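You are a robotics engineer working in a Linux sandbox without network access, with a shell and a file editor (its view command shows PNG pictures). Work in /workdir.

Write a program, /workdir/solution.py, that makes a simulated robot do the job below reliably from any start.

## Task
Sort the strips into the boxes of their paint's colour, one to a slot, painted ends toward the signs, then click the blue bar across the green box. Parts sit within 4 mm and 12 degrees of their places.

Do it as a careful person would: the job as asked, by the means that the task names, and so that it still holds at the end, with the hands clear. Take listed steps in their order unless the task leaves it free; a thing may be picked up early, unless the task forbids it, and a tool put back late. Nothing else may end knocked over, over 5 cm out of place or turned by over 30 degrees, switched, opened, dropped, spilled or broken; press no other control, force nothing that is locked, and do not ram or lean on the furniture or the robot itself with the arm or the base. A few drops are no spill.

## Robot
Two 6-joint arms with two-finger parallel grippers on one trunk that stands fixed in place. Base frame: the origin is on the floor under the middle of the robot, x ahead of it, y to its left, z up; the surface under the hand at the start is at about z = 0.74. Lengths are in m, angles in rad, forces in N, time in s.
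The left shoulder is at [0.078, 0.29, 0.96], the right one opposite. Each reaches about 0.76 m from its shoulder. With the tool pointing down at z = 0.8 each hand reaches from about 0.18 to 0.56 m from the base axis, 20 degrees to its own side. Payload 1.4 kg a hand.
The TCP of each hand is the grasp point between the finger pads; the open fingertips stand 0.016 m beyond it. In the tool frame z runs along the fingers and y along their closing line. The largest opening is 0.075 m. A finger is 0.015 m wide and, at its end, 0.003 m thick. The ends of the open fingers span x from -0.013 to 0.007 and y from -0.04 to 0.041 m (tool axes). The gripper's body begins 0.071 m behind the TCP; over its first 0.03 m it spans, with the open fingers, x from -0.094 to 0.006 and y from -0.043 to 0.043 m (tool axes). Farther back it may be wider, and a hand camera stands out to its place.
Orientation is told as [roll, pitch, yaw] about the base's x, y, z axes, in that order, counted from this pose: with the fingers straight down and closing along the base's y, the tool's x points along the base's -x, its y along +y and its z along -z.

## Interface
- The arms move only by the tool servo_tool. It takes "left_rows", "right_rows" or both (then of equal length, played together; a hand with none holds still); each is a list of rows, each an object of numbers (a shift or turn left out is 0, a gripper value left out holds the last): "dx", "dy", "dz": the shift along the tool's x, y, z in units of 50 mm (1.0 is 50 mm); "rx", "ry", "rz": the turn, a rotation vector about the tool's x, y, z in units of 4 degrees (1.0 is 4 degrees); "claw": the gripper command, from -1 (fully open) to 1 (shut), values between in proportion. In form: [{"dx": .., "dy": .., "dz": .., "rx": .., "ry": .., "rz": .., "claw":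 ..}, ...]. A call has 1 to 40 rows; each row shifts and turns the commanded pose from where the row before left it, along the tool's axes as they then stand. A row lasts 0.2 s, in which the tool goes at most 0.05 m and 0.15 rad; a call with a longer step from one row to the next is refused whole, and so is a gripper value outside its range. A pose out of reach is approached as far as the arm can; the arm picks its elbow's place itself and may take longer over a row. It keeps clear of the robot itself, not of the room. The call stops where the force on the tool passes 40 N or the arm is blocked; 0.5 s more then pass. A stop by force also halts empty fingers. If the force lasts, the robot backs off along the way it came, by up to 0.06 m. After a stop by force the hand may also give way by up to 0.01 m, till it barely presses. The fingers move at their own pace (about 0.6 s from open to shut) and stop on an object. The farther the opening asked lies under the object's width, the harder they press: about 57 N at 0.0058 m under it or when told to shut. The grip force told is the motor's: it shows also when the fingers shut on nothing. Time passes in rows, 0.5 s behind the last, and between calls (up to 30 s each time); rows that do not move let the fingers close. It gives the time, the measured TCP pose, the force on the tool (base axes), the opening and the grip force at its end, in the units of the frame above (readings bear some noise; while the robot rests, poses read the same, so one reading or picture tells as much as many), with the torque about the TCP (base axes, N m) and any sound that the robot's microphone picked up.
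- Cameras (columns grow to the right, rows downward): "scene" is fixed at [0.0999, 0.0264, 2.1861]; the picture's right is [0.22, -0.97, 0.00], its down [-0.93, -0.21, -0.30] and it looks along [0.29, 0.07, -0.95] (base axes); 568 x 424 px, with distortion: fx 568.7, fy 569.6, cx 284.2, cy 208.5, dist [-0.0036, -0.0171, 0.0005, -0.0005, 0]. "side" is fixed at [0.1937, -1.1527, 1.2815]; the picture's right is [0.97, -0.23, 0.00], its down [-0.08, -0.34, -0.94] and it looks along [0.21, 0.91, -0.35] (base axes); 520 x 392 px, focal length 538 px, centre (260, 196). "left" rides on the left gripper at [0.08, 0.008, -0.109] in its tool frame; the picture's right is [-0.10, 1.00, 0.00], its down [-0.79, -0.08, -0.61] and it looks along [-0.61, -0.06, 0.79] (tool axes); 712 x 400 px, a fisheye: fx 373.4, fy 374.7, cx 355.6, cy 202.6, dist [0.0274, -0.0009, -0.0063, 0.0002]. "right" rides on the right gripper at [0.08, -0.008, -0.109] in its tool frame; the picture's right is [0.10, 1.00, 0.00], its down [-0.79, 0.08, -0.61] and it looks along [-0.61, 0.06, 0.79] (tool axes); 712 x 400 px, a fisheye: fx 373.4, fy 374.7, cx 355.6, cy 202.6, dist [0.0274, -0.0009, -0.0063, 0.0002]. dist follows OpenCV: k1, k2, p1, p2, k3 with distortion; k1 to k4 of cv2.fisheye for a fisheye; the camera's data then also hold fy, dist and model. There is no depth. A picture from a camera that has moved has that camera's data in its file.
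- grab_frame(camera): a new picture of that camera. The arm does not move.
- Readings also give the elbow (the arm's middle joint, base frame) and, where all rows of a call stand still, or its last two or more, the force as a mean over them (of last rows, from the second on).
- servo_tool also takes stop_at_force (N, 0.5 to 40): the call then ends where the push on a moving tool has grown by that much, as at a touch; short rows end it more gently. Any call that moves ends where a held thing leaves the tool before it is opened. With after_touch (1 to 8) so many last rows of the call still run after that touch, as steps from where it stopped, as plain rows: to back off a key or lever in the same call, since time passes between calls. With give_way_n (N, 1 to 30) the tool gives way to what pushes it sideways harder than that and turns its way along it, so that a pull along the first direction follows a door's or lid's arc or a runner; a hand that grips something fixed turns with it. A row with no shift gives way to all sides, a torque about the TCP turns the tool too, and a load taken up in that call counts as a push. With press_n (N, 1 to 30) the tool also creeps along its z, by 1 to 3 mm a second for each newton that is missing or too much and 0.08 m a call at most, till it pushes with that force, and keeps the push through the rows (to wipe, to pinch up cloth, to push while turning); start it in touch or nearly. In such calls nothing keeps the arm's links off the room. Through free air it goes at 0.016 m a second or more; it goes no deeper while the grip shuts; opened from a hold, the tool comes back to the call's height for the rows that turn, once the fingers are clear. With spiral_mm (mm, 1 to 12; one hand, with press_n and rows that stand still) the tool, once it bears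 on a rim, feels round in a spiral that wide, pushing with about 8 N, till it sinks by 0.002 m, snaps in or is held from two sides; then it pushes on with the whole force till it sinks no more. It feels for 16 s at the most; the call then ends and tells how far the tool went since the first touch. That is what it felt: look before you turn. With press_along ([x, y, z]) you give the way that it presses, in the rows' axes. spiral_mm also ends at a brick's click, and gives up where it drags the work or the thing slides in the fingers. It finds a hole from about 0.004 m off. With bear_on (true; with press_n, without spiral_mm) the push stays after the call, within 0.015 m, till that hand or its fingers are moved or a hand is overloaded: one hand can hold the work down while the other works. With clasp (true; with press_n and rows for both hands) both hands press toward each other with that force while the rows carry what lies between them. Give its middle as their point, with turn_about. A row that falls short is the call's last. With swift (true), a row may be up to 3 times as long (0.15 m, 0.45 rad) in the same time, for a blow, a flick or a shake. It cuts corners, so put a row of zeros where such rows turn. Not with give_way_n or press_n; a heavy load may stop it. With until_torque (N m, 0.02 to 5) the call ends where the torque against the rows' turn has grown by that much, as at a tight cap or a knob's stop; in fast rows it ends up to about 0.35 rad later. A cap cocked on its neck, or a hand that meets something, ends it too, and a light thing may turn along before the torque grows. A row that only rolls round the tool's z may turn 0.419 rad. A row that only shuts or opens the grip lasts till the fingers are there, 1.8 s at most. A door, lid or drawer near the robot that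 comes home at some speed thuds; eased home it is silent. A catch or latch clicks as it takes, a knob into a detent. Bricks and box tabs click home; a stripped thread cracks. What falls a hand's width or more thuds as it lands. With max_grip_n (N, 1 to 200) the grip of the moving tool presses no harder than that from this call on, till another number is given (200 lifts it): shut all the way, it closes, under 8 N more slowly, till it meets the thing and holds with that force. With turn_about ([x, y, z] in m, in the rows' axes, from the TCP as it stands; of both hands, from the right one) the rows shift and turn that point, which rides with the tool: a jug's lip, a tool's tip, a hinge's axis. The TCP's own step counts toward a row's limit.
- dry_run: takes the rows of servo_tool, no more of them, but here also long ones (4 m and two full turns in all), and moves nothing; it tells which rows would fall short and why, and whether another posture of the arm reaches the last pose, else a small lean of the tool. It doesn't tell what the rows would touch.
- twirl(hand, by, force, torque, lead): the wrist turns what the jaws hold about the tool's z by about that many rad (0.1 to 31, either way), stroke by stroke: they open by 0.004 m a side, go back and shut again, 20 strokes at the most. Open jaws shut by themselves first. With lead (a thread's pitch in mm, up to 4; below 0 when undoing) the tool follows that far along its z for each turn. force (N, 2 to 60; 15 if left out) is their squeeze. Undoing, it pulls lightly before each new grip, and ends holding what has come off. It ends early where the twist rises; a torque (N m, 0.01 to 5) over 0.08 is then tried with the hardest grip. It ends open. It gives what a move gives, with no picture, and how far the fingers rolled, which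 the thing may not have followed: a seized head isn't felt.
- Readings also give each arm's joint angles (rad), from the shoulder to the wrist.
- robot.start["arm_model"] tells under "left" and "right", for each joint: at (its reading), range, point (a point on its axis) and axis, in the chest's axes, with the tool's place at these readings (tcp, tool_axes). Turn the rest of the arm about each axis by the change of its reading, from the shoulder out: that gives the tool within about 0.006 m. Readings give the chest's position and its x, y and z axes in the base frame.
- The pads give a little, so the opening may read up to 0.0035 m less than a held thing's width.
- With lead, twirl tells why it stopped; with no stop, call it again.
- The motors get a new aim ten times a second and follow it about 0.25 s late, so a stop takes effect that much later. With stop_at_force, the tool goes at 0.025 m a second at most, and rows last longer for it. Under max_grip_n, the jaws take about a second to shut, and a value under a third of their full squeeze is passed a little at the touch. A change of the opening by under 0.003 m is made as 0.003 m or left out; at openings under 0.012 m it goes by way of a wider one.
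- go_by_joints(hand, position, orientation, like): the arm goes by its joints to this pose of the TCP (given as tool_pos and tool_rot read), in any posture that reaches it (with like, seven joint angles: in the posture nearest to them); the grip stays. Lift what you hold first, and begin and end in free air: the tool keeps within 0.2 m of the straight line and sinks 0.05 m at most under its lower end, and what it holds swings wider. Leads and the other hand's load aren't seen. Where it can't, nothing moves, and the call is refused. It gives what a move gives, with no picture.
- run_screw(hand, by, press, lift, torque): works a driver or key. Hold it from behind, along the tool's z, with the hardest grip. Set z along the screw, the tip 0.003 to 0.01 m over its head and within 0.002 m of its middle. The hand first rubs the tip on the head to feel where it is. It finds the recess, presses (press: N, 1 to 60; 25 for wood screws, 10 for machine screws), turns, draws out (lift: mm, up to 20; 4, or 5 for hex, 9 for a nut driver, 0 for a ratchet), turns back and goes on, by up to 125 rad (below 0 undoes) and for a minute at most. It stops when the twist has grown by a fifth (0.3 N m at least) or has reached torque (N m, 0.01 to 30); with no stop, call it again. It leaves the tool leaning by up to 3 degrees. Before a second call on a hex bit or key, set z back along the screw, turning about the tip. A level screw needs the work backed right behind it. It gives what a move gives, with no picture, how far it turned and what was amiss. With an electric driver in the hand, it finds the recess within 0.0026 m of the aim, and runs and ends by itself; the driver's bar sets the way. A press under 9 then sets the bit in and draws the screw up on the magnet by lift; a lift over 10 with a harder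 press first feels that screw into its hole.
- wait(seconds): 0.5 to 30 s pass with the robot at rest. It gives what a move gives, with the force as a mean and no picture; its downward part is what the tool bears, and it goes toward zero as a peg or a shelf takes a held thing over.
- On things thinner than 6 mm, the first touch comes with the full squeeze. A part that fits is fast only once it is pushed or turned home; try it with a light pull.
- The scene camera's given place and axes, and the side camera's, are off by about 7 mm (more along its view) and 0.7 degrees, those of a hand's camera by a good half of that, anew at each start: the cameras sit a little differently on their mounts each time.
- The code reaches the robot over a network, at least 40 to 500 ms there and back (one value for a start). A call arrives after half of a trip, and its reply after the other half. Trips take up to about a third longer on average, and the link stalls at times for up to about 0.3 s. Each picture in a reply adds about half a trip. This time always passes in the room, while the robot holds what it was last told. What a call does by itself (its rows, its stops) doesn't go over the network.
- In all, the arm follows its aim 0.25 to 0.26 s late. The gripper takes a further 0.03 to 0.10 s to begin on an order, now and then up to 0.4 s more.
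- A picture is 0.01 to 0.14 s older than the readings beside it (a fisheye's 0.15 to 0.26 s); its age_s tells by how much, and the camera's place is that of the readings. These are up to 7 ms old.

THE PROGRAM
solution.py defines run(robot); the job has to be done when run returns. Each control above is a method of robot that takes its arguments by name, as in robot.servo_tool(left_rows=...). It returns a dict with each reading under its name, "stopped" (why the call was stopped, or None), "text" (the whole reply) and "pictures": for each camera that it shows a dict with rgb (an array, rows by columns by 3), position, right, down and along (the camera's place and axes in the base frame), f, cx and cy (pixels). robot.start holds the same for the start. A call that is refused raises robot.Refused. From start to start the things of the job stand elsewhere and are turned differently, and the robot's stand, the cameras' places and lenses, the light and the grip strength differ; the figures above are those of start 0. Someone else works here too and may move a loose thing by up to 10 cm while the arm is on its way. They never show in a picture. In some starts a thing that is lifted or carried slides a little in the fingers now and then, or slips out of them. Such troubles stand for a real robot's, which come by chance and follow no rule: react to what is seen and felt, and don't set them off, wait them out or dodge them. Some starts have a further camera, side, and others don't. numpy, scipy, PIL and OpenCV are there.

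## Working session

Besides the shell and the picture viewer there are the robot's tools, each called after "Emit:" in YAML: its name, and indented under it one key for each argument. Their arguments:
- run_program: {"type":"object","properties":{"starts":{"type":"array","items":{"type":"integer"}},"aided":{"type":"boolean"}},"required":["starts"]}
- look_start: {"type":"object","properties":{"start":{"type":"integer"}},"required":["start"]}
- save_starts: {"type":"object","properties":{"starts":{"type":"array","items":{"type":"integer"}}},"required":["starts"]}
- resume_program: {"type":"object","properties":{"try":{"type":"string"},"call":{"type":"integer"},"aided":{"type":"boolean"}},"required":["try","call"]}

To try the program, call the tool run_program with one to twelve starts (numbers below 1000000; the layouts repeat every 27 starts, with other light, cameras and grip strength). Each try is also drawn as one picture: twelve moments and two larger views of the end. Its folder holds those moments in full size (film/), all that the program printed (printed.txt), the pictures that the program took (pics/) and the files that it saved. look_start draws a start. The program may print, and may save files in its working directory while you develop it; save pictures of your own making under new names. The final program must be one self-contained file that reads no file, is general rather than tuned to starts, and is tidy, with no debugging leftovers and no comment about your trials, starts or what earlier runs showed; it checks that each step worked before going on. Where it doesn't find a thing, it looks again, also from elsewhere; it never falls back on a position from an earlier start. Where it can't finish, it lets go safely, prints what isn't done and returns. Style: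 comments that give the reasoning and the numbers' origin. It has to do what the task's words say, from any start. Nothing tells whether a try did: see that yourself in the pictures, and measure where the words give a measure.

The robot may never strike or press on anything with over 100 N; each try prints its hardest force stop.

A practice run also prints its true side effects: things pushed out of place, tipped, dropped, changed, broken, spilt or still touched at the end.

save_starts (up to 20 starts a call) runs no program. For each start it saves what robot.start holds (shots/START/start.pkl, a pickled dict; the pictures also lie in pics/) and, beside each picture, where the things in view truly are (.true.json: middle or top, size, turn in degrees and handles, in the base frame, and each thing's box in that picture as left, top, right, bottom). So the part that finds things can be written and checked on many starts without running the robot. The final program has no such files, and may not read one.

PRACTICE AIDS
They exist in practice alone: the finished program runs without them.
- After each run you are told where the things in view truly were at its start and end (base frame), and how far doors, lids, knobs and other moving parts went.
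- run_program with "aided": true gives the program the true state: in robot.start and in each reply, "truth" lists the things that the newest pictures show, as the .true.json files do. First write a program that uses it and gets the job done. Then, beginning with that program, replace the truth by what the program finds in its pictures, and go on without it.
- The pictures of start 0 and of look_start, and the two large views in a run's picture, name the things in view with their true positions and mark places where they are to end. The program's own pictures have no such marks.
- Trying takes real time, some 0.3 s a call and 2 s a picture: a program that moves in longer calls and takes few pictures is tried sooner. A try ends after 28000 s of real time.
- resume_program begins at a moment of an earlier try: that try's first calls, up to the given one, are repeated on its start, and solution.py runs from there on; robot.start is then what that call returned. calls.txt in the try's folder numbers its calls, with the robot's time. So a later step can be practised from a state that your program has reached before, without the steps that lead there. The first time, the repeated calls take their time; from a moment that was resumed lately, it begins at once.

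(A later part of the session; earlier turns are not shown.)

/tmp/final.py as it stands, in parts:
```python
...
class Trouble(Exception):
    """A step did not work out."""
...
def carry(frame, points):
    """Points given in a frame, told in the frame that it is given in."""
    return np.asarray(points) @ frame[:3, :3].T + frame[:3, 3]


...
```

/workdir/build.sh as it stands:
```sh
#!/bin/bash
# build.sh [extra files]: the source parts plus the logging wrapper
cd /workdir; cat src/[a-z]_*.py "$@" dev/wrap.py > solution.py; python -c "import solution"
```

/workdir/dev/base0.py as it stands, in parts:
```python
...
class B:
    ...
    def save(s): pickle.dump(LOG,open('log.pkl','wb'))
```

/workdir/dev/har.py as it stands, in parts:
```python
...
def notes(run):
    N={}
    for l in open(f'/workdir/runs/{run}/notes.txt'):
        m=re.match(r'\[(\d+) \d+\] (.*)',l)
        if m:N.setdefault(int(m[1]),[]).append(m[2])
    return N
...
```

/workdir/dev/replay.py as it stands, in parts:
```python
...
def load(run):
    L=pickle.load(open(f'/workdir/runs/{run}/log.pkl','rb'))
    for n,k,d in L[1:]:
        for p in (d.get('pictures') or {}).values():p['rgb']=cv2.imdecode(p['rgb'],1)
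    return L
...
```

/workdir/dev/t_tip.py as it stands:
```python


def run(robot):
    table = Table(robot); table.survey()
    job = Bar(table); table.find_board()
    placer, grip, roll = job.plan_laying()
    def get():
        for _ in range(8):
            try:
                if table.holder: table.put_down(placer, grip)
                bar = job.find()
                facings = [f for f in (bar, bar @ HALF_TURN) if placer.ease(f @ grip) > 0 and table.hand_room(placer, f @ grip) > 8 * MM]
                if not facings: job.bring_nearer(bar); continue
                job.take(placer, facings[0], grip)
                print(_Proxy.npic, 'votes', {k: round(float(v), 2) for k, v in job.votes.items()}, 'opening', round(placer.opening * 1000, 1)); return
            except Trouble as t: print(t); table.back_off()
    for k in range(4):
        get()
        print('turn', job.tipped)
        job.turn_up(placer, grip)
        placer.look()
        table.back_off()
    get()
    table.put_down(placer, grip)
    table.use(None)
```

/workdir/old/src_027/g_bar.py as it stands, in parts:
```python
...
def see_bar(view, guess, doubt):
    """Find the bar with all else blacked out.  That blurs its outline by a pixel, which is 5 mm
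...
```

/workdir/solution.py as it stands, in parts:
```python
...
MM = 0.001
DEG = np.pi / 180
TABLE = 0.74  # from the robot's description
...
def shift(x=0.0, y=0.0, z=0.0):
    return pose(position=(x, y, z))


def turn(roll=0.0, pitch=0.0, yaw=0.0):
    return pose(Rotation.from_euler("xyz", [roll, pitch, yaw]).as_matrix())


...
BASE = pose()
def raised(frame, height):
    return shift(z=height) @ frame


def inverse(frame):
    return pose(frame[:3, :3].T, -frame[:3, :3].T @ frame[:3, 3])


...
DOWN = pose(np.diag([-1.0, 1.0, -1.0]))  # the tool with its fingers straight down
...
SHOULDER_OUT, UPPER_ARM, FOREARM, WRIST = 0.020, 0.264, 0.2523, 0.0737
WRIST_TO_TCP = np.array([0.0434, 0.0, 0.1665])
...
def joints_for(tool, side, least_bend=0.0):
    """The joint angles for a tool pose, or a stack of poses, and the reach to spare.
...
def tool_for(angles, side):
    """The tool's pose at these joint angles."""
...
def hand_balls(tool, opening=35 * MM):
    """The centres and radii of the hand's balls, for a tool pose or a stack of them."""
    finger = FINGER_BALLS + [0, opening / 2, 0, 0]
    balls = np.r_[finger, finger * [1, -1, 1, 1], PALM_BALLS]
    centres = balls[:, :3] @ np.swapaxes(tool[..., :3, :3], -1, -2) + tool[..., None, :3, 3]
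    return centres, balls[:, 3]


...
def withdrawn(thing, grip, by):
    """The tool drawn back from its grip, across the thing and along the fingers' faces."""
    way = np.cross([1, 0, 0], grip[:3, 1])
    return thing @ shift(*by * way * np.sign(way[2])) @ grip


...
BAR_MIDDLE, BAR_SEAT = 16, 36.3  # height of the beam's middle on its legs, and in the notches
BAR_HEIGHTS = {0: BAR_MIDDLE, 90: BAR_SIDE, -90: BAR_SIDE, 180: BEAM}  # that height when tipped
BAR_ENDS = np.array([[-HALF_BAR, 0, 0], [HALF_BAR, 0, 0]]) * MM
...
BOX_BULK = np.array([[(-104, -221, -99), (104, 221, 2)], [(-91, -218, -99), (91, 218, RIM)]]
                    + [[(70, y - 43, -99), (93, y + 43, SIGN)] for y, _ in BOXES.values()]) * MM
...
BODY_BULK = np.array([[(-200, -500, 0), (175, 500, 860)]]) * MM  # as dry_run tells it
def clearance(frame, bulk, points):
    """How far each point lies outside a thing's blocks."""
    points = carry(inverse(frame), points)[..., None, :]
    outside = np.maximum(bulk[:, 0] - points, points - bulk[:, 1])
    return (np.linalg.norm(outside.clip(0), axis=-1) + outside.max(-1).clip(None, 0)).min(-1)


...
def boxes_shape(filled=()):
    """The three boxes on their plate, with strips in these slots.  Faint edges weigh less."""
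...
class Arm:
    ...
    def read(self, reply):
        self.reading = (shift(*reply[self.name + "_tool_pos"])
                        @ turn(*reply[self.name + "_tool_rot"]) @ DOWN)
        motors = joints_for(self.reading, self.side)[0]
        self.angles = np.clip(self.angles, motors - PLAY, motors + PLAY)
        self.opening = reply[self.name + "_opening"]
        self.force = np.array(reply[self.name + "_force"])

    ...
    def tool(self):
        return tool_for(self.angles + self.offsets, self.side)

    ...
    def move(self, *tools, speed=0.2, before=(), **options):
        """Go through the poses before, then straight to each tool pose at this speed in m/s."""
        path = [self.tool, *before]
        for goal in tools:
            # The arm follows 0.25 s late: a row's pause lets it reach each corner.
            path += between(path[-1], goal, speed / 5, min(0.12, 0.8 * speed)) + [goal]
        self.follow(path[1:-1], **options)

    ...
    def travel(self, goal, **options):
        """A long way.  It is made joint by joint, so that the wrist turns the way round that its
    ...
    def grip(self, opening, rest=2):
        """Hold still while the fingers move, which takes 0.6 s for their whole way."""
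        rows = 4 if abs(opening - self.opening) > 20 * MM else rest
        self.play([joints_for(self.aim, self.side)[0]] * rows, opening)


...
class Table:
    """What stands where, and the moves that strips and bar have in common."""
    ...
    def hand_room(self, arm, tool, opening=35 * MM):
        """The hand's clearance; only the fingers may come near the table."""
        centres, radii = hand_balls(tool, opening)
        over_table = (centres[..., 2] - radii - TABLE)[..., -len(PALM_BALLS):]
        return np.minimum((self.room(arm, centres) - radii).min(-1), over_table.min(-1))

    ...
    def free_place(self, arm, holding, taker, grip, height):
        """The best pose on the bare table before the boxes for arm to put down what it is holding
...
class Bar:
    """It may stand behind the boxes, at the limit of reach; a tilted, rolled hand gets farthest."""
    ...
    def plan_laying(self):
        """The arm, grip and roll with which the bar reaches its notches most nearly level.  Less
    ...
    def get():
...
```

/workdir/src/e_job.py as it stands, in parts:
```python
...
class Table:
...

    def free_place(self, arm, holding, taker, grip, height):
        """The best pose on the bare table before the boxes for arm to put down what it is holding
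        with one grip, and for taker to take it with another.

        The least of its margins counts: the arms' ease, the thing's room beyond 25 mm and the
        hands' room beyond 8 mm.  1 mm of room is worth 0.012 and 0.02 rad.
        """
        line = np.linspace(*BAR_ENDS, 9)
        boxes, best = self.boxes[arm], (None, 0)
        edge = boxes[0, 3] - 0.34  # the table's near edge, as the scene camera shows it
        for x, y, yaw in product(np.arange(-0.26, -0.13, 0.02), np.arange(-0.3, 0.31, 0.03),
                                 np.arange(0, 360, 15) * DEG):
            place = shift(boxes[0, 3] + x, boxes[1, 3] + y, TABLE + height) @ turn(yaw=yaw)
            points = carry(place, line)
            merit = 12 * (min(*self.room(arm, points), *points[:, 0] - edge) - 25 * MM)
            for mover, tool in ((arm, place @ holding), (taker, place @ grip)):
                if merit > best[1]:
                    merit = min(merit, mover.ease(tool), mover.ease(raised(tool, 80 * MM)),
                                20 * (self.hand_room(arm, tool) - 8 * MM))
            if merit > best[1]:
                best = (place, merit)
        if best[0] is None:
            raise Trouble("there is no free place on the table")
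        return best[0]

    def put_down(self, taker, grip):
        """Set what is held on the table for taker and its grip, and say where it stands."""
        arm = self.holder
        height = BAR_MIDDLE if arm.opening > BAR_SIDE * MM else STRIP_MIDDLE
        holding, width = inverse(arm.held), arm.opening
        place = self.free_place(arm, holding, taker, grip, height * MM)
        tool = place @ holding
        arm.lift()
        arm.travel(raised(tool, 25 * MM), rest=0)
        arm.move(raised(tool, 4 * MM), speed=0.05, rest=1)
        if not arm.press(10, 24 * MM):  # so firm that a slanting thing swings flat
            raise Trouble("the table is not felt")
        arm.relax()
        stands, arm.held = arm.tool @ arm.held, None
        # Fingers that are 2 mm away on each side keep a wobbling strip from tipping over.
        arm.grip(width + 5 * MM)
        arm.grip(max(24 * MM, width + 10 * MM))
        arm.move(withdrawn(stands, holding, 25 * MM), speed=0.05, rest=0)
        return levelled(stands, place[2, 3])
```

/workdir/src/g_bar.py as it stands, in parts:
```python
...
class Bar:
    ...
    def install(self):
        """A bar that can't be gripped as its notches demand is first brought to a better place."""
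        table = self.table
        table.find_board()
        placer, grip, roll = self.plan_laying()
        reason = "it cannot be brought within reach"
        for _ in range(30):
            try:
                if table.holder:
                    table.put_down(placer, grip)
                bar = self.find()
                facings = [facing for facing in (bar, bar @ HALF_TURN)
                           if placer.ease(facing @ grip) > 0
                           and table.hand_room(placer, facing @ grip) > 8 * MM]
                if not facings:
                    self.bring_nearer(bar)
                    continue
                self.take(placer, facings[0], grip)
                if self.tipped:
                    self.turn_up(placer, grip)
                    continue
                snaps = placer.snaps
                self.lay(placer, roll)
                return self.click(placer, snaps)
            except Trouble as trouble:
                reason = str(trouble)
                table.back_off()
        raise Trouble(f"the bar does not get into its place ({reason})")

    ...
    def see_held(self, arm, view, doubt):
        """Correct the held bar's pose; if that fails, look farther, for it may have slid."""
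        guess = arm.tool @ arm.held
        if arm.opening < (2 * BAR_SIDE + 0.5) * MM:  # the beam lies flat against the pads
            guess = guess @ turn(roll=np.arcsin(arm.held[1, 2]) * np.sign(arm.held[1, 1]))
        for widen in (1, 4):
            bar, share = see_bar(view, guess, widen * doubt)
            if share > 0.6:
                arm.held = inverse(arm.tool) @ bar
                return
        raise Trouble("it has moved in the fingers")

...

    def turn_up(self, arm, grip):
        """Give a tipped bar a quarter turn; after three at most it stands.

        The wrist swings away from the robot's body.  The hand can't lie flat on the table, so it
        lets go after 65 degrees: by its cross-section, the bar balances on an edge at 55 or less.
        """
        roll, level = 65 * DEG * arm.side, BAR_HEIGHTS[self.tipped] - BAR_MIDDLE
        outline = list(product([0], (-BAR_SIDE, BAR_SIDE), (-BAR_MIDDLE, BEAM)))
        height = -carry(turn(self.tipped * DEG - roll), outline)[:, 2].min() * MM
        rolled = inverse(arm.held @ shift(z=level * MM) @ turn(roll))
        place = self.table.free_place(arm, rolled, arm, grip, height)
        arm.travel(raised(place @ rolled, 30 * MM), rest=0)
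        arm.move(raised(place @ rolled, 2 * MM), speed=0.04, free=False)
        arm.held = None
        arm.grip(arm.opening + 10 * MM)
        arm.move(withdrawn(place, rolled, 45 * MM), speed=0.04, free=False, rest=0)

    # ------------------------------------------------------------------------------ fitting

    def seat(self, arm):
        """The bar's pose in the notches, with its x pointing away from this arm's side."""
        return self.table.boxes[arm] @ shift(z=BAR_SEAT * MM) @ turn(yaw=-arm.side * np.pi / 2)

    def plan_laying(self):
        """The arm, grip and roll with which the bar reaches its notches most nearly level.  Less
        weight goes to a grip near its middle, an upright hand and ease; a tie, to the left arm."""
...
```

View /workdir/runs/036_start297/film.png

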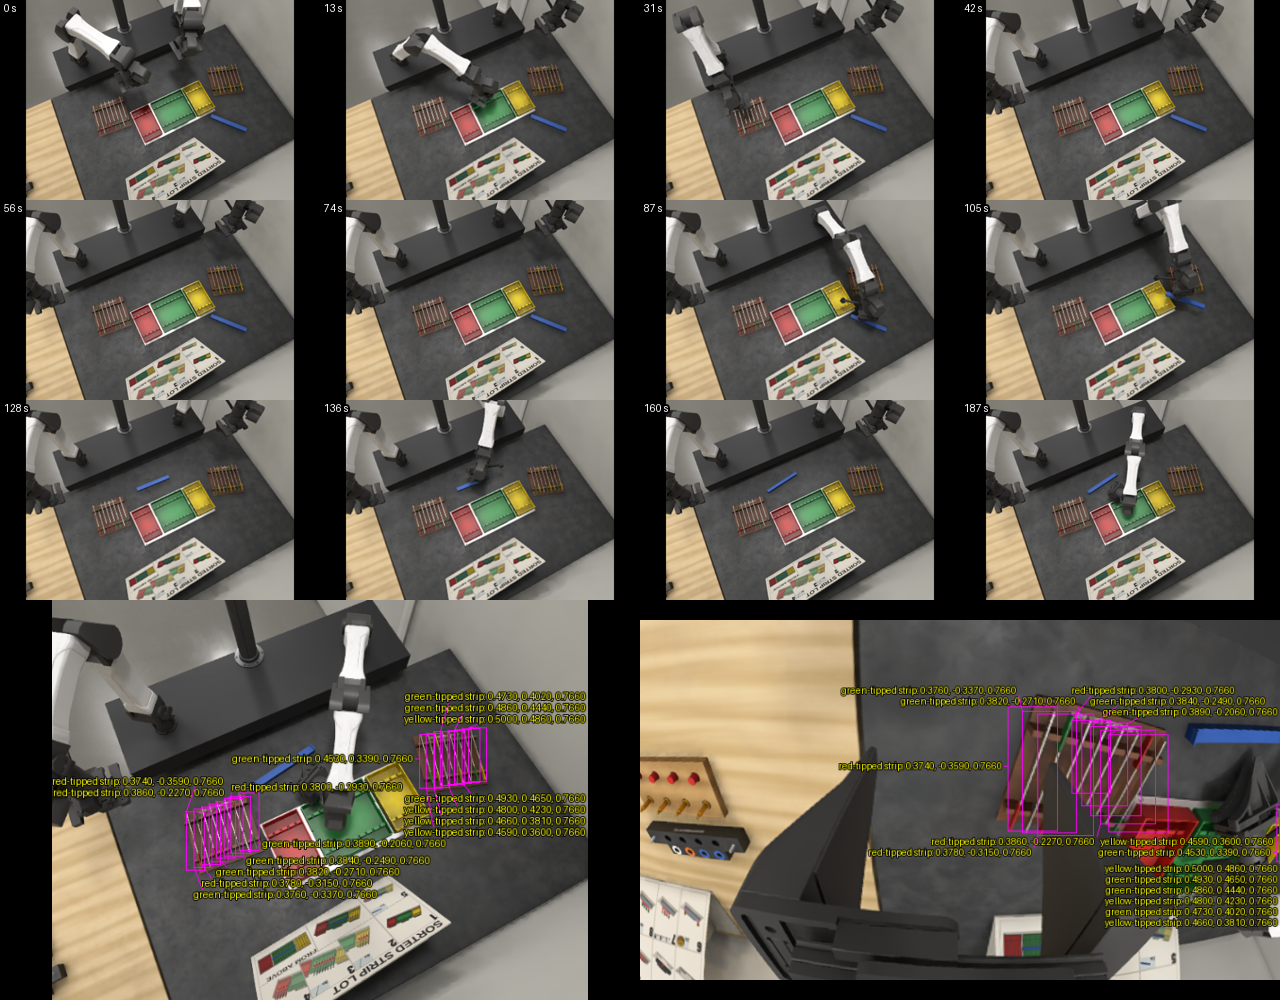

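```bash
cd /workdir; grep '< calibrate' runs/036_start297/notes.txt | tail -1; cat > /tmp/a.py <<'E'
import pickle,numpy as np,sys,re
sys.path.insert(0,'/workdir')
from solution import *
d='runs/036_start297'
L=pickle.load(open(d+'/log.pkl','rb')); F=pickle.load(open(d+'/fits.pkl','rb'))
line=[l for l in open(d+'/notes.txt') if '< calibrate' in l][-1]
off=np.array([float(x) for x in re.findall(r'-?\d+\.\d*',line.split('calibrate')[1])][:6])/1000
bx=[f for f in F if f['rows']==len(boxes_shape().rows)]
for f in bx: print(f['pic'],f['frame'][:3,3],round(f['share'],2))
boxes=bx[-1]['frame']
for n,k,r in L[-4:]:
    T=shift(*r['left_tool_pos'])@turn(*r['left_tool_rot'])@DOWN
    T=tool_for(joints_for(T,1)[0]+off,1)
    c,ra=hand_balls(T,r['left_opening']); cl=clearance(boxes,BOX_BULK,c)-ra
    print(T[:3,3],'boxes',cl.min()*1000,cl.argmin(),len(cl),'table',(c[:,2]-ra-TABLE).min()*1000,(c[:,2]-ra).argmin())
print([ (round(x.get('dx',0),2),round(x['dy'],2),round(x['dz'],2),round(x['rx'],2),round(x['ry'],2),round(x['rz'],2)) for x in L[-1][1]['left_rows']])
E
python /tmp/a.py
```

```text
[16 70] < calibrate [ 37.07   8.29  -0.71  60.62  14.7  -11.94] [ 10.63  21.16 -24.06   0.33  40.05 -12.1 ]
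4 [0.4933 0.0516 0.7402] 0.8
9 [0.4931 0.0518 0.7391] 0.77
12 [0.4932 0.0517 0.7398] 0.78
17 [0.4933 0.0516 0.7402] 0.79
18 [0.4933 0.0516 0.7402] 0.79
23 [0.4933 0.0516 0.7402] 0.79
28 [0.4933 0.0516 0.7401] 0.8
[0.2708 0.0136 0.7896] boxes 21.168288905815103 37 42 table 33.63256243012691 0
[0.2752 0.0104 0.7613] boxes -0.9617403262535459 37 42 table 5.278165047367556 0
[0.2748 0.01   0.7625] boxes -0.7491576977126033 37 42 table 2.0498227955353387 0
[0.3146 0.0273 0.7573] boxes -11.171306457080162 12 42 table -2.036010560073742 0
[(-0.05, 0.02, -0.17, -0.18, 0.23, -0.09), (-0.04, 0.01, -0.13, 0.01, 0.02, -0.03), (-0.04, 0.01, -0.13, 0.01, 0.02, -0.03), (-0.04, 0.01, -0.13, 0.01, 0.02, -0.03), (-0.04, 0.01, -0.13, 0.01, 0.02, -0.03), (-0.08, 0.09, -0.13, -0.14, -0.08, 0.26)]
```

```bash
cd /workdir; python - <<'E'
from PIL import Image
im=Image.open('runs/036_start297/film/11_187s.png'); print(im.size)
im=im.resize((im.width*2,im.height*2),Image.LANCZOS); im.save('v/a.png')
E
```

```text
(640, 400)
```

View /workdir/v/a.png

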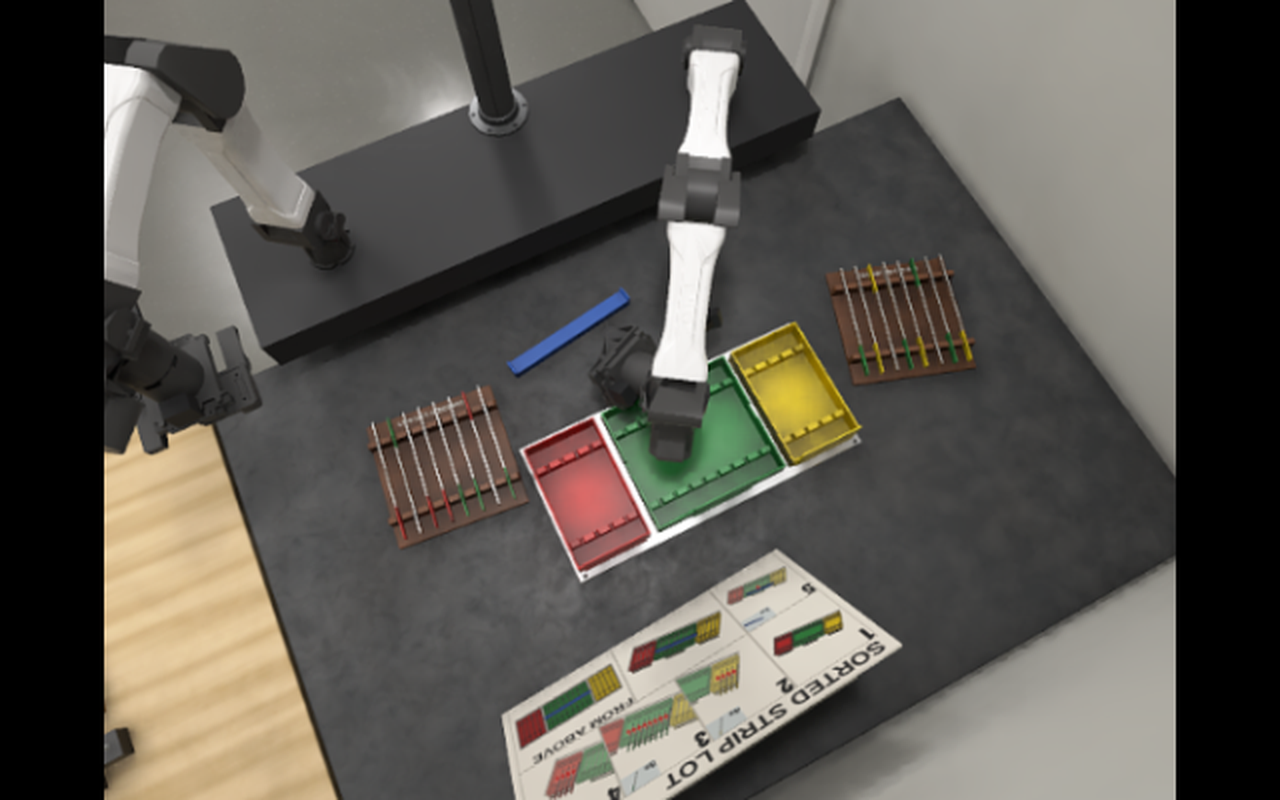

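```bash
cd /workdir; cat > dev/t_lay.py <<'E'
import pickle,numpy as np,sys,re,glob,os
sys.path.insert(0,'/workdir')
from solution import *
lay={}
for d in sorted(glob.glob('runs/0[12]*_start*'))[::-1]:
    k=int(d.split('start')[1])%27
    if k in lay or not os.path.exists(d+'/fits.pkl'): continue
    try: F=pickle.load(open(d+'/fits.pkl','rb'))
    except Exception as e: continue
    F=[f for f in F if f['share']>0.75 and f['camera'][2,3]<1.5]
    b=[f['frame'] for f in F if abs(f['frame'][2,3]-0.7455)<0.004 and abs(f['frame'][1,3])<0.12 and f['rows']>2000]
    l=[f['frame'] for f in F if abs(f['frame'][2,3]-0.74)<0.004 and f['frame'][1,3]>0.2 and f['rows']>500]
    r=[f['frame'] for f in F if abs(f['frame'][2,3]-0.74)<0.004 and f['frame'][1,3]<-0.15 and f['rows']>500]
    if b and l and r: lay[k]=(b[-1],l[-1],r[-1])
print(len(lay))
for k in sorted(lay): print(k,*[np.round(f[:2,3]*1000) for f in lay[k]])
pickle.dump(lay,open('dev/lay.pkl','wb'))
E
python dev/t_lay.py
```

```text
25
0 [507.  58.] [454. 432.] [ 387. -269.]
2 [513.  49.] [422. 389.] [ 515. -311.]
3 [512. -51.] [506. 315.] [ 487. -413.]
4 [518.  40.] [518. 392.] [ 441. -321.]
5 [501.  94.] [418. 485.] [ 499. -280.]
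6 [508.  -9.] [471. 362.] [ 505. -373.]
7 [501.  90.] [502. 477.] [ 448. -263.]
9 [511. 103.] [483. 474.] [ 528. -285.]
10 [561. -19.] [549. 329.] [ 423. -333.]
11 [514. -14.] [403. 309.] [ 438. -335.]
12 [552.  83.] [497. 417.] [ 418. -271.]
13 [518.  37.] [481. 396.] [ 574. -354.]
14 [563.  27.] [478. 378.] [ 578. -333.]
15 [517. -61.] [492. 329.] [ 572. -423.]
16 [507. -13.] [420. 342.] [ 518. -390.]
17 [508. -64.] [435. 322.] [ 507. -415.]
18 [563.   0.] [530. 352.] [ 463. -365.]
19 [513. -57.] [503. 326.] [ 526. -421.]
20 [562. -15.] [481. 314.] [ 483. -375.]
21 [521.  82.] [511. 475.] [ 510. -275.]
22 [511.  88.] [417. 471.] [ 514. -262.]
23 [620. -50.] [573. 333.] [ 580. -404.]
24 [511.  -9.] [459. 339.] [ 578. -367.]
25 [566. 102.] [532. 459.] [ 560. -289.]
26 [509. 108.] [441. 464.] [ 490. -250.]
```

```bash
cd /workdir; cat > dev/t_fp.py <<'E'
import pickle,numpy as np,sys
sys.path.insert(0,'/workdir')
from solution import *
lay=pickle.load(open('dev/lay.pkl','rb'))
start=pickle.load(open('runs/036_start297/log.pkl','rb'))[0][2]
class R: pass
R.start=start
def pitch_joint(tool,side):
    a=joints_for(tool,side)[0]; p=a[...,1]+a[...,2]+a[...,3]-np.pi
    w=(tool[...,:3,:]@np.r_[-WRIST_TO_TCP,1])
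    return w+WRIST*np.stack([np.sin(p)*np.cos(a[...,0]),np.sin(p)*np.sin(a[...,0]),np.cos(p)],-1)
g=np.array(list(product(np.arange(-0.28,-0.12,0.02),np.arange(-0.42,0.43,0.03),np.arange(0,360,10)*DEG)))
for k in sorted(lay)[::2]:
    t=Table(R); b,l,r=lay[k]
    for a in t.arms: t.boxes[a]=b
    t.rack={t.arms[0]:l,t.arms[1]:r}
    job=Bar(t); arm,grip,_=job.plan_laying()
    places=np.array([shift(b[0,3]+x,b[1,3]+y,TABLE+0.012)@turn(yaw=w) for x,y,w in g])
    line=np.linspace(*BAR_ENDS,9); pts=line@np.swapaxes(places[:,:3,:3],1,2)+places[:,None,:3,3]
    broom=np.minimum(t.room(arm,pts).min(1),pts[...,0].min(1)-(b[0,3]-0.34))
    out=[]
    for sgn in (1,-1):
        rolled=turn(-sgn*65*DEG*arm.side)@grip
        tools=places@rolled; back=places@withdrawn(BASE,rolled,0.025)
        ease=np.minimum(arm.ease(tools),arm.ease(raised(tools,0.06)))
        def hr(T):
            c,ra=hand_balls(T); return (t.room(arm,c)-ra).min(-1)
        room=np.minimum(hr(tools),hr(back))
        pj=np.minimum(*[clearance(BASE,BODY_BULK,pitch_joint(T,arm.side)) for T in (tools,back)])-0.045
        m=np.min([12*(broom-0.025),ease,20*(room-0.008),20*pj],0); i=m.argmax()
        out.append('%+d m %.2f at %s yaw %d broom %d ease %.2f room %d pj %d'%(sgn,m[i],np.round(places[i,:2,3]*1000),g[i,2]/DEG,broom[i]*1000,ease[i],room[i]*1000,pj[i]*1000))
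    print(k,arm.name,round(b[0,3],2),' | '.join(out))
E
python dev/t_fp.py
```

```text
0 left 0.51 +1 m 0.15 at [247. -32.] yaw 290 broom 37 ease 0.37 room 23 pj 189 | -1 m 0.02 at [267. 388.] yaw 50 broom 26 ease 0.14 room 21 pj 192
3 left 0.51 +1 m 0.25 at [ 272. -291.] yaw 300 broom 46 ease 0.45 room 21 pj 115 | -1 m 0.02 at [272. 339.] yaw 50 broom 31 ease 0.06 room 9 pj 175
5 left 0.5 +1 m 0.18 at [ 281. -236.] yaw 310 broom 39 ease 0.51 room 22 pj 115 | -1 m -0.03 at [241. 364.] yaw 70 broom 30 ease -0.03 room 22 pj 218
7 left 0.5 +1 m 0.13 at [ 241. -120.] yaw 280 broom 48 ease 0.13 room 16 pj 197 | -1 m 0.18 at [281. 420.] yaw 50 broom 40 ease 0.19 room 21 pj 204
10 right 0.56 +1 m 0.29 at [321. 161.] yaw 59 broom 48 ease 0.40 room 22 pj 144 | -1 m 0.34 at [341. 341.] yaw 130 broom 54 ease 0.62 room 24 pj 24
12 left 0.55 +1 m 0.18 at [292. -37.] yaw 290 broom 45 ease 0.18 room 21 pj 239 | -1 m 0.01 at [332.  83.] yaw 220 broom 39 ease 0.01 room 34 pj 0
14 left 0.56 +1 m 0.29 at [323.  57.] yaw 300 broom 48 ease 0.30 room 24 pj 214 | -1 m 0.33 at [ 363. -363.] yaw 239 broom 58 ease 0.44 room 25 pj 16
16 left 0.51 +1 m 0.14 at [ 247. -223.] yaw 290 broom 36 ease 0.24 room 20 pj 153 | -1 m -0.02 at [ 287. -403.] yaw 210 broom 23 ease 0.20 room 7 pj 5
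18 left 0.56 +1 m 0.29 at [ 323. -150.] yaw 300 broom 48 ease 0.38 room 22 pj 147 | -1 m 0.31 at [ 343. -210.] yaw 230 broom 54 ease 0.40 room 23 pj 17
20 right 0.56 +1 m 0.26 at [322.  75.] yaw 59 broom 48 ease 0.30 room 20 pj 157 | -1 m 0.30 at [342. 195.] yaw 130 broom 50 ease 0.36 room 23 pj 15
22 left 0.51 +1 m 0.24 at [ 271. -212.] yaw 300 broom 44 ease 0.38 room 19 pj 142 | -1 m 0.03 at [ 291. -302.] yaw 210 broom 27 ease 0.48 room 9 pj 4
24 left 0.51 +1 m 0.19 at [ 251. -219.] yaw 290 broom 40 ease 0.22 room 22 pj 158 | -1 m 0.03 at [ 291. -399.] yaw 210 broom 27 ease 0.22 room 9 pj 8
26 left 0.51 +1 m 0.21 at [ 269. -162.] yaw 300 broom 42 ease 0.35 room 21 pj 145 | -1 m -0.03 at [249. 348.] yaw 59 broom 22 ease 0.01 room 22 pj 202
```

```bash
cd /workdir; python - <<'E'
p='src/g_bar.py'; s=open(p).read()
a=s.index("    def turn_up(self, arm, grip):"); b=s.index("    # ------------------------------------------------------------------------------ fitting")
new='''    def turn_up(self, arm, grip):
        """Give a tipped bar a quarter turn; after three at most it stands.

        By its cross-section it balances on an edge at 55 degrees or less, so it is let go at 65.
        With its middle 22 mm high, the gripper's rail then stays 12 mm above the table.  The wrist
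        swings away from the robot's body, and comes nearest to the boxes as the hand draws back.
        """
        middle = shift(z=(BAR_HEIGHTS[self.tipped] - BAR_MIDDLE) * MM)
        rolled = inverse(arm.held @ middle @ turn(65 * DEG * arm.side))
        drawn_back = withdrawn(BASE, rolled, 30 * MM)
        place = self.table.free_place(arm, drawn_back, arm, grip, 22 * MM)
        arm.travel(raised(place @ rolled, 40 * MM))
        arm.move(place @ rolled, speed=0.02, free=False)
        arm.held = None
        arm.grip(arm.opening + 10 * MM)
        arm.move(place @ drawn_back, speed=0.02, free=False, rest=0)

'''
s=s[:a]+new+s[b:]; open(p,'w').write(s)
E
./build.sh dev/t_tip.py; cat > dev/t_fp2.py <<'E'
import pickle,numpy as np,sys
sys.path.insert(0,'/workdir')
from solution import *
lay=pickle.load(open('dev/lay.pkl','rb'))
start=pickle.load(open('runs/036_start297/log.pkl','rb'))[0][2]
class R: pass
R.start=start
for k in sorted(lay):
    t=Table(R); b,l,r=lay[k]
    for a in t.arms: t.boxes[a]=b
    t.rack={t.arms[0]:l,t.arms[1]:r}
    job=Bar(t); arm,grip,_=job.plan_laying()
    rolled=turn(-65*DEG*arm.side)@grip; back=withdrawn(BASE,rolled,0.03)
    try: p=t.free_place(arm,back,arm,grip,0.022)
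    except Trouble as e: print(k,e); continue
    print(k,arm.name,round(b[0,3],2),np.round(p[:2,3]*1000),round(np.arctan2(p[1,0],p[0,0])/DEG),'room',[round(t.hand_room(arm,p@g)*1000) for g in (rolled,back,grip)],'ease',[round(float(arm.ease(p@g)),2) for g in (rolled,back,grip)], np.round(joints_for(p@back,arm.side)[0],2))
E
python dev/t_fp2.py
```

```text
0 there is no free place on the table
2 left 0.51 [ 253. -131.] -75 room [17, 21, 13] ease [0.34, 0.16, 1.2] [-0.72  1.35  0.62  1.54 -1.14 -0.58]
3 left 0.51 [ 252. -231.] -75 room [15, 21, 9] ease [0.32, 0.16, 0.86] [-0.85  1.35  0.62  0.91 -1.18  0.05]
4 there is no free place on the table
5 there is no free place on the table
6 there is no free place on the table
7 there is no free place on the table
9 left 0.51 [ 251. -137.] -75 room [17, 25, 11] ease [0.33, 0.16, 1.19] [-0.74  1.35  0.61  1.52 -1.14 -0.55]
10 right 0.56 [321. 221.] 60 room [12, 23, 31] ease [0.46, 0.42, 0.95] [ 0.74  1.14  1.18  0.03  1.07 -0.59]
11 left 0.51 [ 254. -224.] -75 room [15, 17, 11] ease [0.32, 0.18, 0.92] [-0.84  1.34  0.64  0.93 -1.19  0.02]
12 left 0.55 [332. 113.] -45 room [17, 15, 17] ease [0.41, 0.34, 0.54] [-0.02  1.01  1.41  1.39 -1.04 -0.92]
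13 there is no free place on the table
14 left 0.56 [323.  27.] -60 room [12, 24, 33] ease [0.28, 0.29, 0.49] [-0.24  0.98  1.46  1.06 -1.2  -0.65]
15 right 0.52 [ 377. -331.] 0 room [12, 12, 12] ease [0.38, 0.42, 0.48] [-0.72  0.94  1.58  1.24  1.07  0.85]
16 there is no free place on the table
17 there is no free place on the table
18 left 0.56 [ 323. -150.] -60 room [12, 22, 32] ease [0.38, 0.35, 1.12] [-0.63  1.02  1.41  0.11 -1.14  0.38]
19 left 0.51 [313. 123.] -60 room [12, 25, 22] ease [0.39, 0.23, 0.27] [ 0.02  1.05  1.4   1.5  -1.05 -1.15]
20 right 0.56 [322. -45.] 60 room [12, 21, 31] ease [0.29, 0.31, 0.44] [0.19 0.99 1.44 1.16 1.18 0.76]
21 there is no free place on the table
22 left 0.51 [ 251. -122.] -75 room [17, 17, 10] ease [0.34, 0.2, 1.16] [-0.71  1.32  0.69  1.53 -1.13 -0.6 ]
23 right 0.62 [400. 130.] 45 room [12, 25, 56] ease [0.5, 0.45, 1.26] [ 0.52  1.02  1.47 -0.18  1.04 -0.64]
24 left 0.51 [ 251. -129.] -75 room [17, 17, 11] ease [0.34, 0.19, 1.19] [-0.72  1.33  0.65  1.52 -1.14 -0.58]
25 left 0.57 [ 366. -108.] -30 room [17, 21, 24] ease [0.55, 0.51, 0.97] [-0.54  0.91  1.71 -0.26 -0.98  0.7 ]
26 left 0.51 [ 249. -162.] -75 room [17, 21, 8] ease [0.27, 0.07, 1.13] [-0.78  1.41  0.48  1.51 -1.15 -0.46]
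```

```bash
cd /workdir; python - <<'E'
p='src/g_bar.py'; s=open(p).read()
s=s.replace("def turn_up(self, arm, grip):","def turn_up(self, arm):").replace("self.turn_up(placer, grip)","self.turn_up(placer)")
s=s.replace("self.table.free_place(arm, drawn_back, arm, grip, 22 * MM)","self.table.free_place([(arm, drawn_back)], 22 * MM)")
s=s.replace("bar, share = see_bar(view, guess, widen * doubt)","bar, share = see_bar(view, guess, widen * doubt, self.tipped)")
open(p,'w').write(s)
p='src/e_job.py'; s=open(p).read()
a=s.index("    def free_place("); b=s.index("    def put_down(")
new='''    def free_place(self, grips, height):
        """The best pose for a thing on the bare table before the boxes, where each of these arms
        can have its grip on it.

        The least of its margins counts: the arms' ease, the thing's room beyond 25 mm and the
        hands' room beyond 8 mm.  1 mm of room is worth 0.012 and 0.02 rad.
        """
        line = np.linspace(*BAR_ENDS, 9)
        boxes, best = self.boxes[self.holder], (None, 0)
        edge = boxes[0, 3] - 0.34  # the table's near edge, as the scene camera shows it
        for x, y, yaw in product(np.arange(-0.26, -0.13, 0.02), np.arange(-0.3, 0.31, 0.03),
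                                 np.arange(0, 360, 15) * DEG):
            place = shift(boxes[0, 3] + x, boxes[1, 3] + y, TABLE + height) @ turn(yaw=yaw)
            points = carry(place, line)
            merit = 12 * (min(*self.room(self.holder, points), *points[:, 0] - edge) - 25 * MM)
            for arm, grip in grips:
                if merit > best[1]:
                    tool = place @ grip
                    merit = min(merit, arm.ease(tool), arm.ease(raised(tool, 80 * MM)),
                                20 * (self.hand_room(arm, tool) - 8 * MM))
            if merit > best[1]:
                best = (place, merit)
        if best[0] is None:
            raise Trouble("there is no free place on the table")
        return best[0]

'''
s=s[:a]+new+s[b:]
s=s.replace("place = self.free_place(arm, holding, taker, grip, height * MM)","place = self.free_place([(arm, holding), (taker, grip)], height * MM)")
open(p,'w').write(s)
E
sed -i 's/job.turn_up(placer, grip)/job.turn_up(placer)/' dev/t_tip.py; ./build.sh dev/t_tip.py
sed -i 's/try: p=t.free_place(arm,back,arm,grip,0.022)/arm.held=BASE\n    try: p=t.free_place([(arm,back)],0.022)/' dev/t_fp2.py; python dev/t_fp2.py
```

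```text
0 left 0.51 [287. -62.] -45 room [17, 13, -28] ease [0.38, 0.35, 0.98] [-0.52  0.83  1.78  0.19 -1.14  0.2 ]
2 left 0.51 [ 273. -251.] -60 room [17, 19, -8] ease [0.39, 0.3, 0.24] [-0.86  1.28  0.78  0.6  -1.11  0.36]
3 left 0.51 [ 292. -231.] -45 room [14, 22, -32] ease [0.68, 0.63, 0.62] [-0.84  1.02  1.51 -0.36 -0.86  0.87]
4 left 0.52 [298. 130.] -45 room [17, 14, -18] ease [0.44, 0.38, 0.38] [ 0.03  0.95  1.58  1.35 -1.01 -1.  ]
5 left 0.5 [ 241. -146.] -75 room [17, 21, 0] ease [0.33, 0.21, 1.18] [-0.76  1.32  0.68  1.43 -1.15 -0.48]
6 left 0.51 [288. 141.] -45 room [17, 19, -28] ease [0.46, 0.37, 0.33] [ 0.07  0.94  1.62  1.36 -0.99 -1.04]
7 left 0.5 [ 241. -150.] -75 room [17, 19, 1] ease [0.33, 0.19, 1.17] [-0.77  1.33  0.65  1.44 -1.15 -0.47]
9 left 0.51 [ 311. -137.] -30 room [10, 23, -30] ease [0.66, 0.61, 0.98] [-0.68  0.87  1.87 -0.52 -0.88  0.86]
10 right 0.56 [321. 221.] 60 room [12, 23, 31] ease [0.46, 0.42, 0.95] [ 0.74  1.14  1.18  0.03  1.07 -0.59]
11 left 0.51 [294.  16.] -45 room [15, 22, -30] ease [0.32, 0.3, 0.54] [-0.28  0.76  1.96  0.26 -1.19 -0.05]
12 left 0.55 [332. 113.] -45 room [17, 15, 17] ease [0.41, 0.34, 0.54] [-0.02  1.01  1.41  1.39 -1.04 -0.92]
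13 left 0.52 [ 318. -203.] -30 room [17, 20, -24] ease [0.75, 0.7, 0.35] [-0.79  0.97  1.64 -0.45 -0.79  0.95]
14 left 0.56 [323.  27.] -60 room [12, 24, 33] ease [0.28, 0.29, 0.49] [-0.24  0.98  1.46  1.06 -1.2  -0.65]
15 right 0.52 [277. 239.] 60 room [17, 17, -4] ease [0.39, 0.35, 0.34] [ 0.84  1.26  0.82  0.61  1.12 -0.32]
16 left 0.51 [ 307. -253.] -30 room [5, 18, -30] ease [0.83, 0.78, -0.2] [-0.89  1.04  1.48 -0.41 -0.71  1.02]
17 right 0.51 [308. 146.] 30 room [6, 20, -30] ease [0.65, 0.63, 0.91] [ 0.71  0.88  1.86 -0.53  0.86 -0.88]
18 left 0.56 [ 323. -150.] -60 room [12, 22, 32] ease [0.38, 0.35, 1.12] [-0.63  1.02  1.41  0.11 -1.14  0.38]
19 left 0.51 [273. -27.] -60 room [12, 21, -18] ease [0.29, 0.27, 0.51] [-0.42  0.82  1.81  0.37 -1.22 -0.12]
20 right 0.56 [322. -45.] 60 room [12, 21, 31] ease [0.29, 0.31, 0.44] [0.19 0.99 1.44 1.16 1.18 0.76]
21 left 0.52 [ 321. -128.] -30 room [17, 19, -21] ease [0.64, 0.58, 1.02] [-0.65  0.87  1.86 -0.47 -0.91  0.82]
22 left 0.51 [ 271. -212.] -60 room [17, 17, -10] ease [0.38, 0.36, 0.62] [-0.81  1.17  1.    0.57 -1.13  0.26]
23 right 0.62 [400. 130.] 45 room [12, 25, 56] ease [0.5, 0.45, 1.26] [ 0.52  1.02  1.47 -0.18  1.04 -0.64]
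24 left 0.51 [ 311. -249.] -30 room [9, 20, -30] ease [0.82, 0.77, -0.06] [-0.88  1.03  1.48 -0.4  -0.72  1.02]
25 left 0.57 [ 366. -108.] -30 room [17, 21, 24] ease [0.55, 0.51, 0.97] [-0.54  0.91  1.71 -0.26 -0.98  0.7 ]
26 left 0.51 [ 269. -162.] -60 room [17, 20, -12] ease [0.35, 0.34, 1.08] [-0.74  1.08  1.2   0.62 -1.15  0.1 ]
```

```bash
cd /workdir; python - <<'E'
p='src/g_bar.py'; s=open(p).read()
s=s.replace("self.table.free_place([(arm, drawn_back)], 22 * MM)","self.table.free_place([(arm, rolled), (arm, drawn_back)], 26 * MM)")
s=s.replace("With its middle 22 mm high, the gripper's rail then stays 12 mm above the table.","With its middle 26 mm high, the gripper's rail then stays 16 mm above the table.")
open(p,'w').write(s)
E
./build.sh dev/t_tip.py
sed -i 's/\[(arm,back)\],0.022/[(arm,rolled),(arm,back)],0.026/' dev/t_fp2.py; python dev/t_fp2.py | cut -c1-90
```

```text
0 left 0.51 [287. -62.] -45 room [21, 16, -26] ease [0.38, 0.35, 0.99] [-0.52  0.81  1.79 
2 left 0.51 [ 273. -251.] -60 room [21, 21, -8] ease [0.39, 0.31, 0.24] [-0.86  1.27  0.78
3 left 0.51 [ 252. -201.] -75 room [19, 22, 9] ease [0.31, 0.3, 1.14] [-0.81  1.25  0.79  
4 left 0.52 [298. 100.] -45 room [21, 17, -18] ease [0.39, 0.42, 0.46] [-0.06  0.91  1.63 
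5 left 0.5 [ 241. -146.] -75 room [21, 22, 0] ease [0.33, 0.22, 1.17] [-0.76  1.31  0.68  
6 left 0.51 [288. 111.] -45 room [21, 16, -26] ease [0.4, 0.44, 0.4] [-0.03  0.9   1.66  1
7 left 0.5 [ 261. -150.] -60 room [21, 15, -20] ease [0.35, 0.33, 1.14] [-0.73  1.03  1.28
9 left 0.51 [ 271. -197.] -60 room [21, 22, -10] ease [0.37, 0.35, 0.75] [-0.79  1.13  1.0
10 right 0.56 [301.  71.] 75 room [16, 22, 56] ease [0.28, 0.29, 0.79] [0.51 1.16 1.01 1.2
11 left 0.51 [ 254. -194.] -75 room [19, 19, 11] ease [0.31, 0.3, 1.19] [-0.8   1.25  0.81
12 left 0.55 [332.  83.] -45 room [21, 17, 17] ease [0.37, 0.4, 0.61] [-0.1   0.97  1.45  
13 left 0.52 [ 278. -263.] -60 room [21, 18, -3] ease [0.27, 0.2, 0.11] [-0.86  1.33  0.66
14 left 0.56 [ 323. -273.] -60 room [16, 17, 33] ease [0.51, 0.46, 0.47] [-0.81  1.25  0.9
15 right 0.52 [277. 239.] 60 room [21, 19, -4] ease [0.39, 0.35, 0.34] [ 0.84  1.25  0.82 
16 left 0.51 [287.  77.] -45 room [21, 17, -26] ease [0.35, 0.38, 0.49] [-0.13  0.86  1.71
17 right 0.51 [ 288. -124.] 45 room [21, 15, -26] ease [0.43, 0.43, 0.37] [-0.01  0.91  1.
18 left 0.56 [ 323. -150.] -60 room [16, 24, 32] ease [0.38, 0.35, 1.13] [-0.63  1.01  1.4
19 left 0.51 [ 273. -327.] -60 room [16, 21, -18] ease [0.41, 0.41, 0.13] [-0.95  1.29  0.
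20 right 0.56 [302.  45.] 75 room [16, 23, 56] ease [0.29, 0.31, 0.7] [0.46 1.16 1.04 1.38
21 left 0.52 [ 321. -128.] -30 room [20, 20, -21] ease [0.64, 0.58, 1.01] [-0.65  0.86  1.
22 left 0.51 [ 271. -212.] -60 room [21, 18, -10] ease [0.38, 0.36, 0.61] [-0.81  1.16  1.
23 right 0.62 [380. -20.] 60 room [16, 24, 60] ease [0.28, 0.3, 0.72] [0.22 1.14 1.07 1.32
24 left 0.51 [291. 111.] -45 room [21, 15, -25] ease [0.4, 0.44, 0.41] [-0.03  0.9   1.65 
25 left 0.57 [ 366. -108.] -30 room [21, 22, 24] ease [0.55, 0.51, 0.97] [-0.54  0.89  1.7
26 left 0.51 [ 269. -192.] -60 room [21, 20, -12] ease [0.37, 0.35, 0.8] [-0.78  1.12  1.1
```

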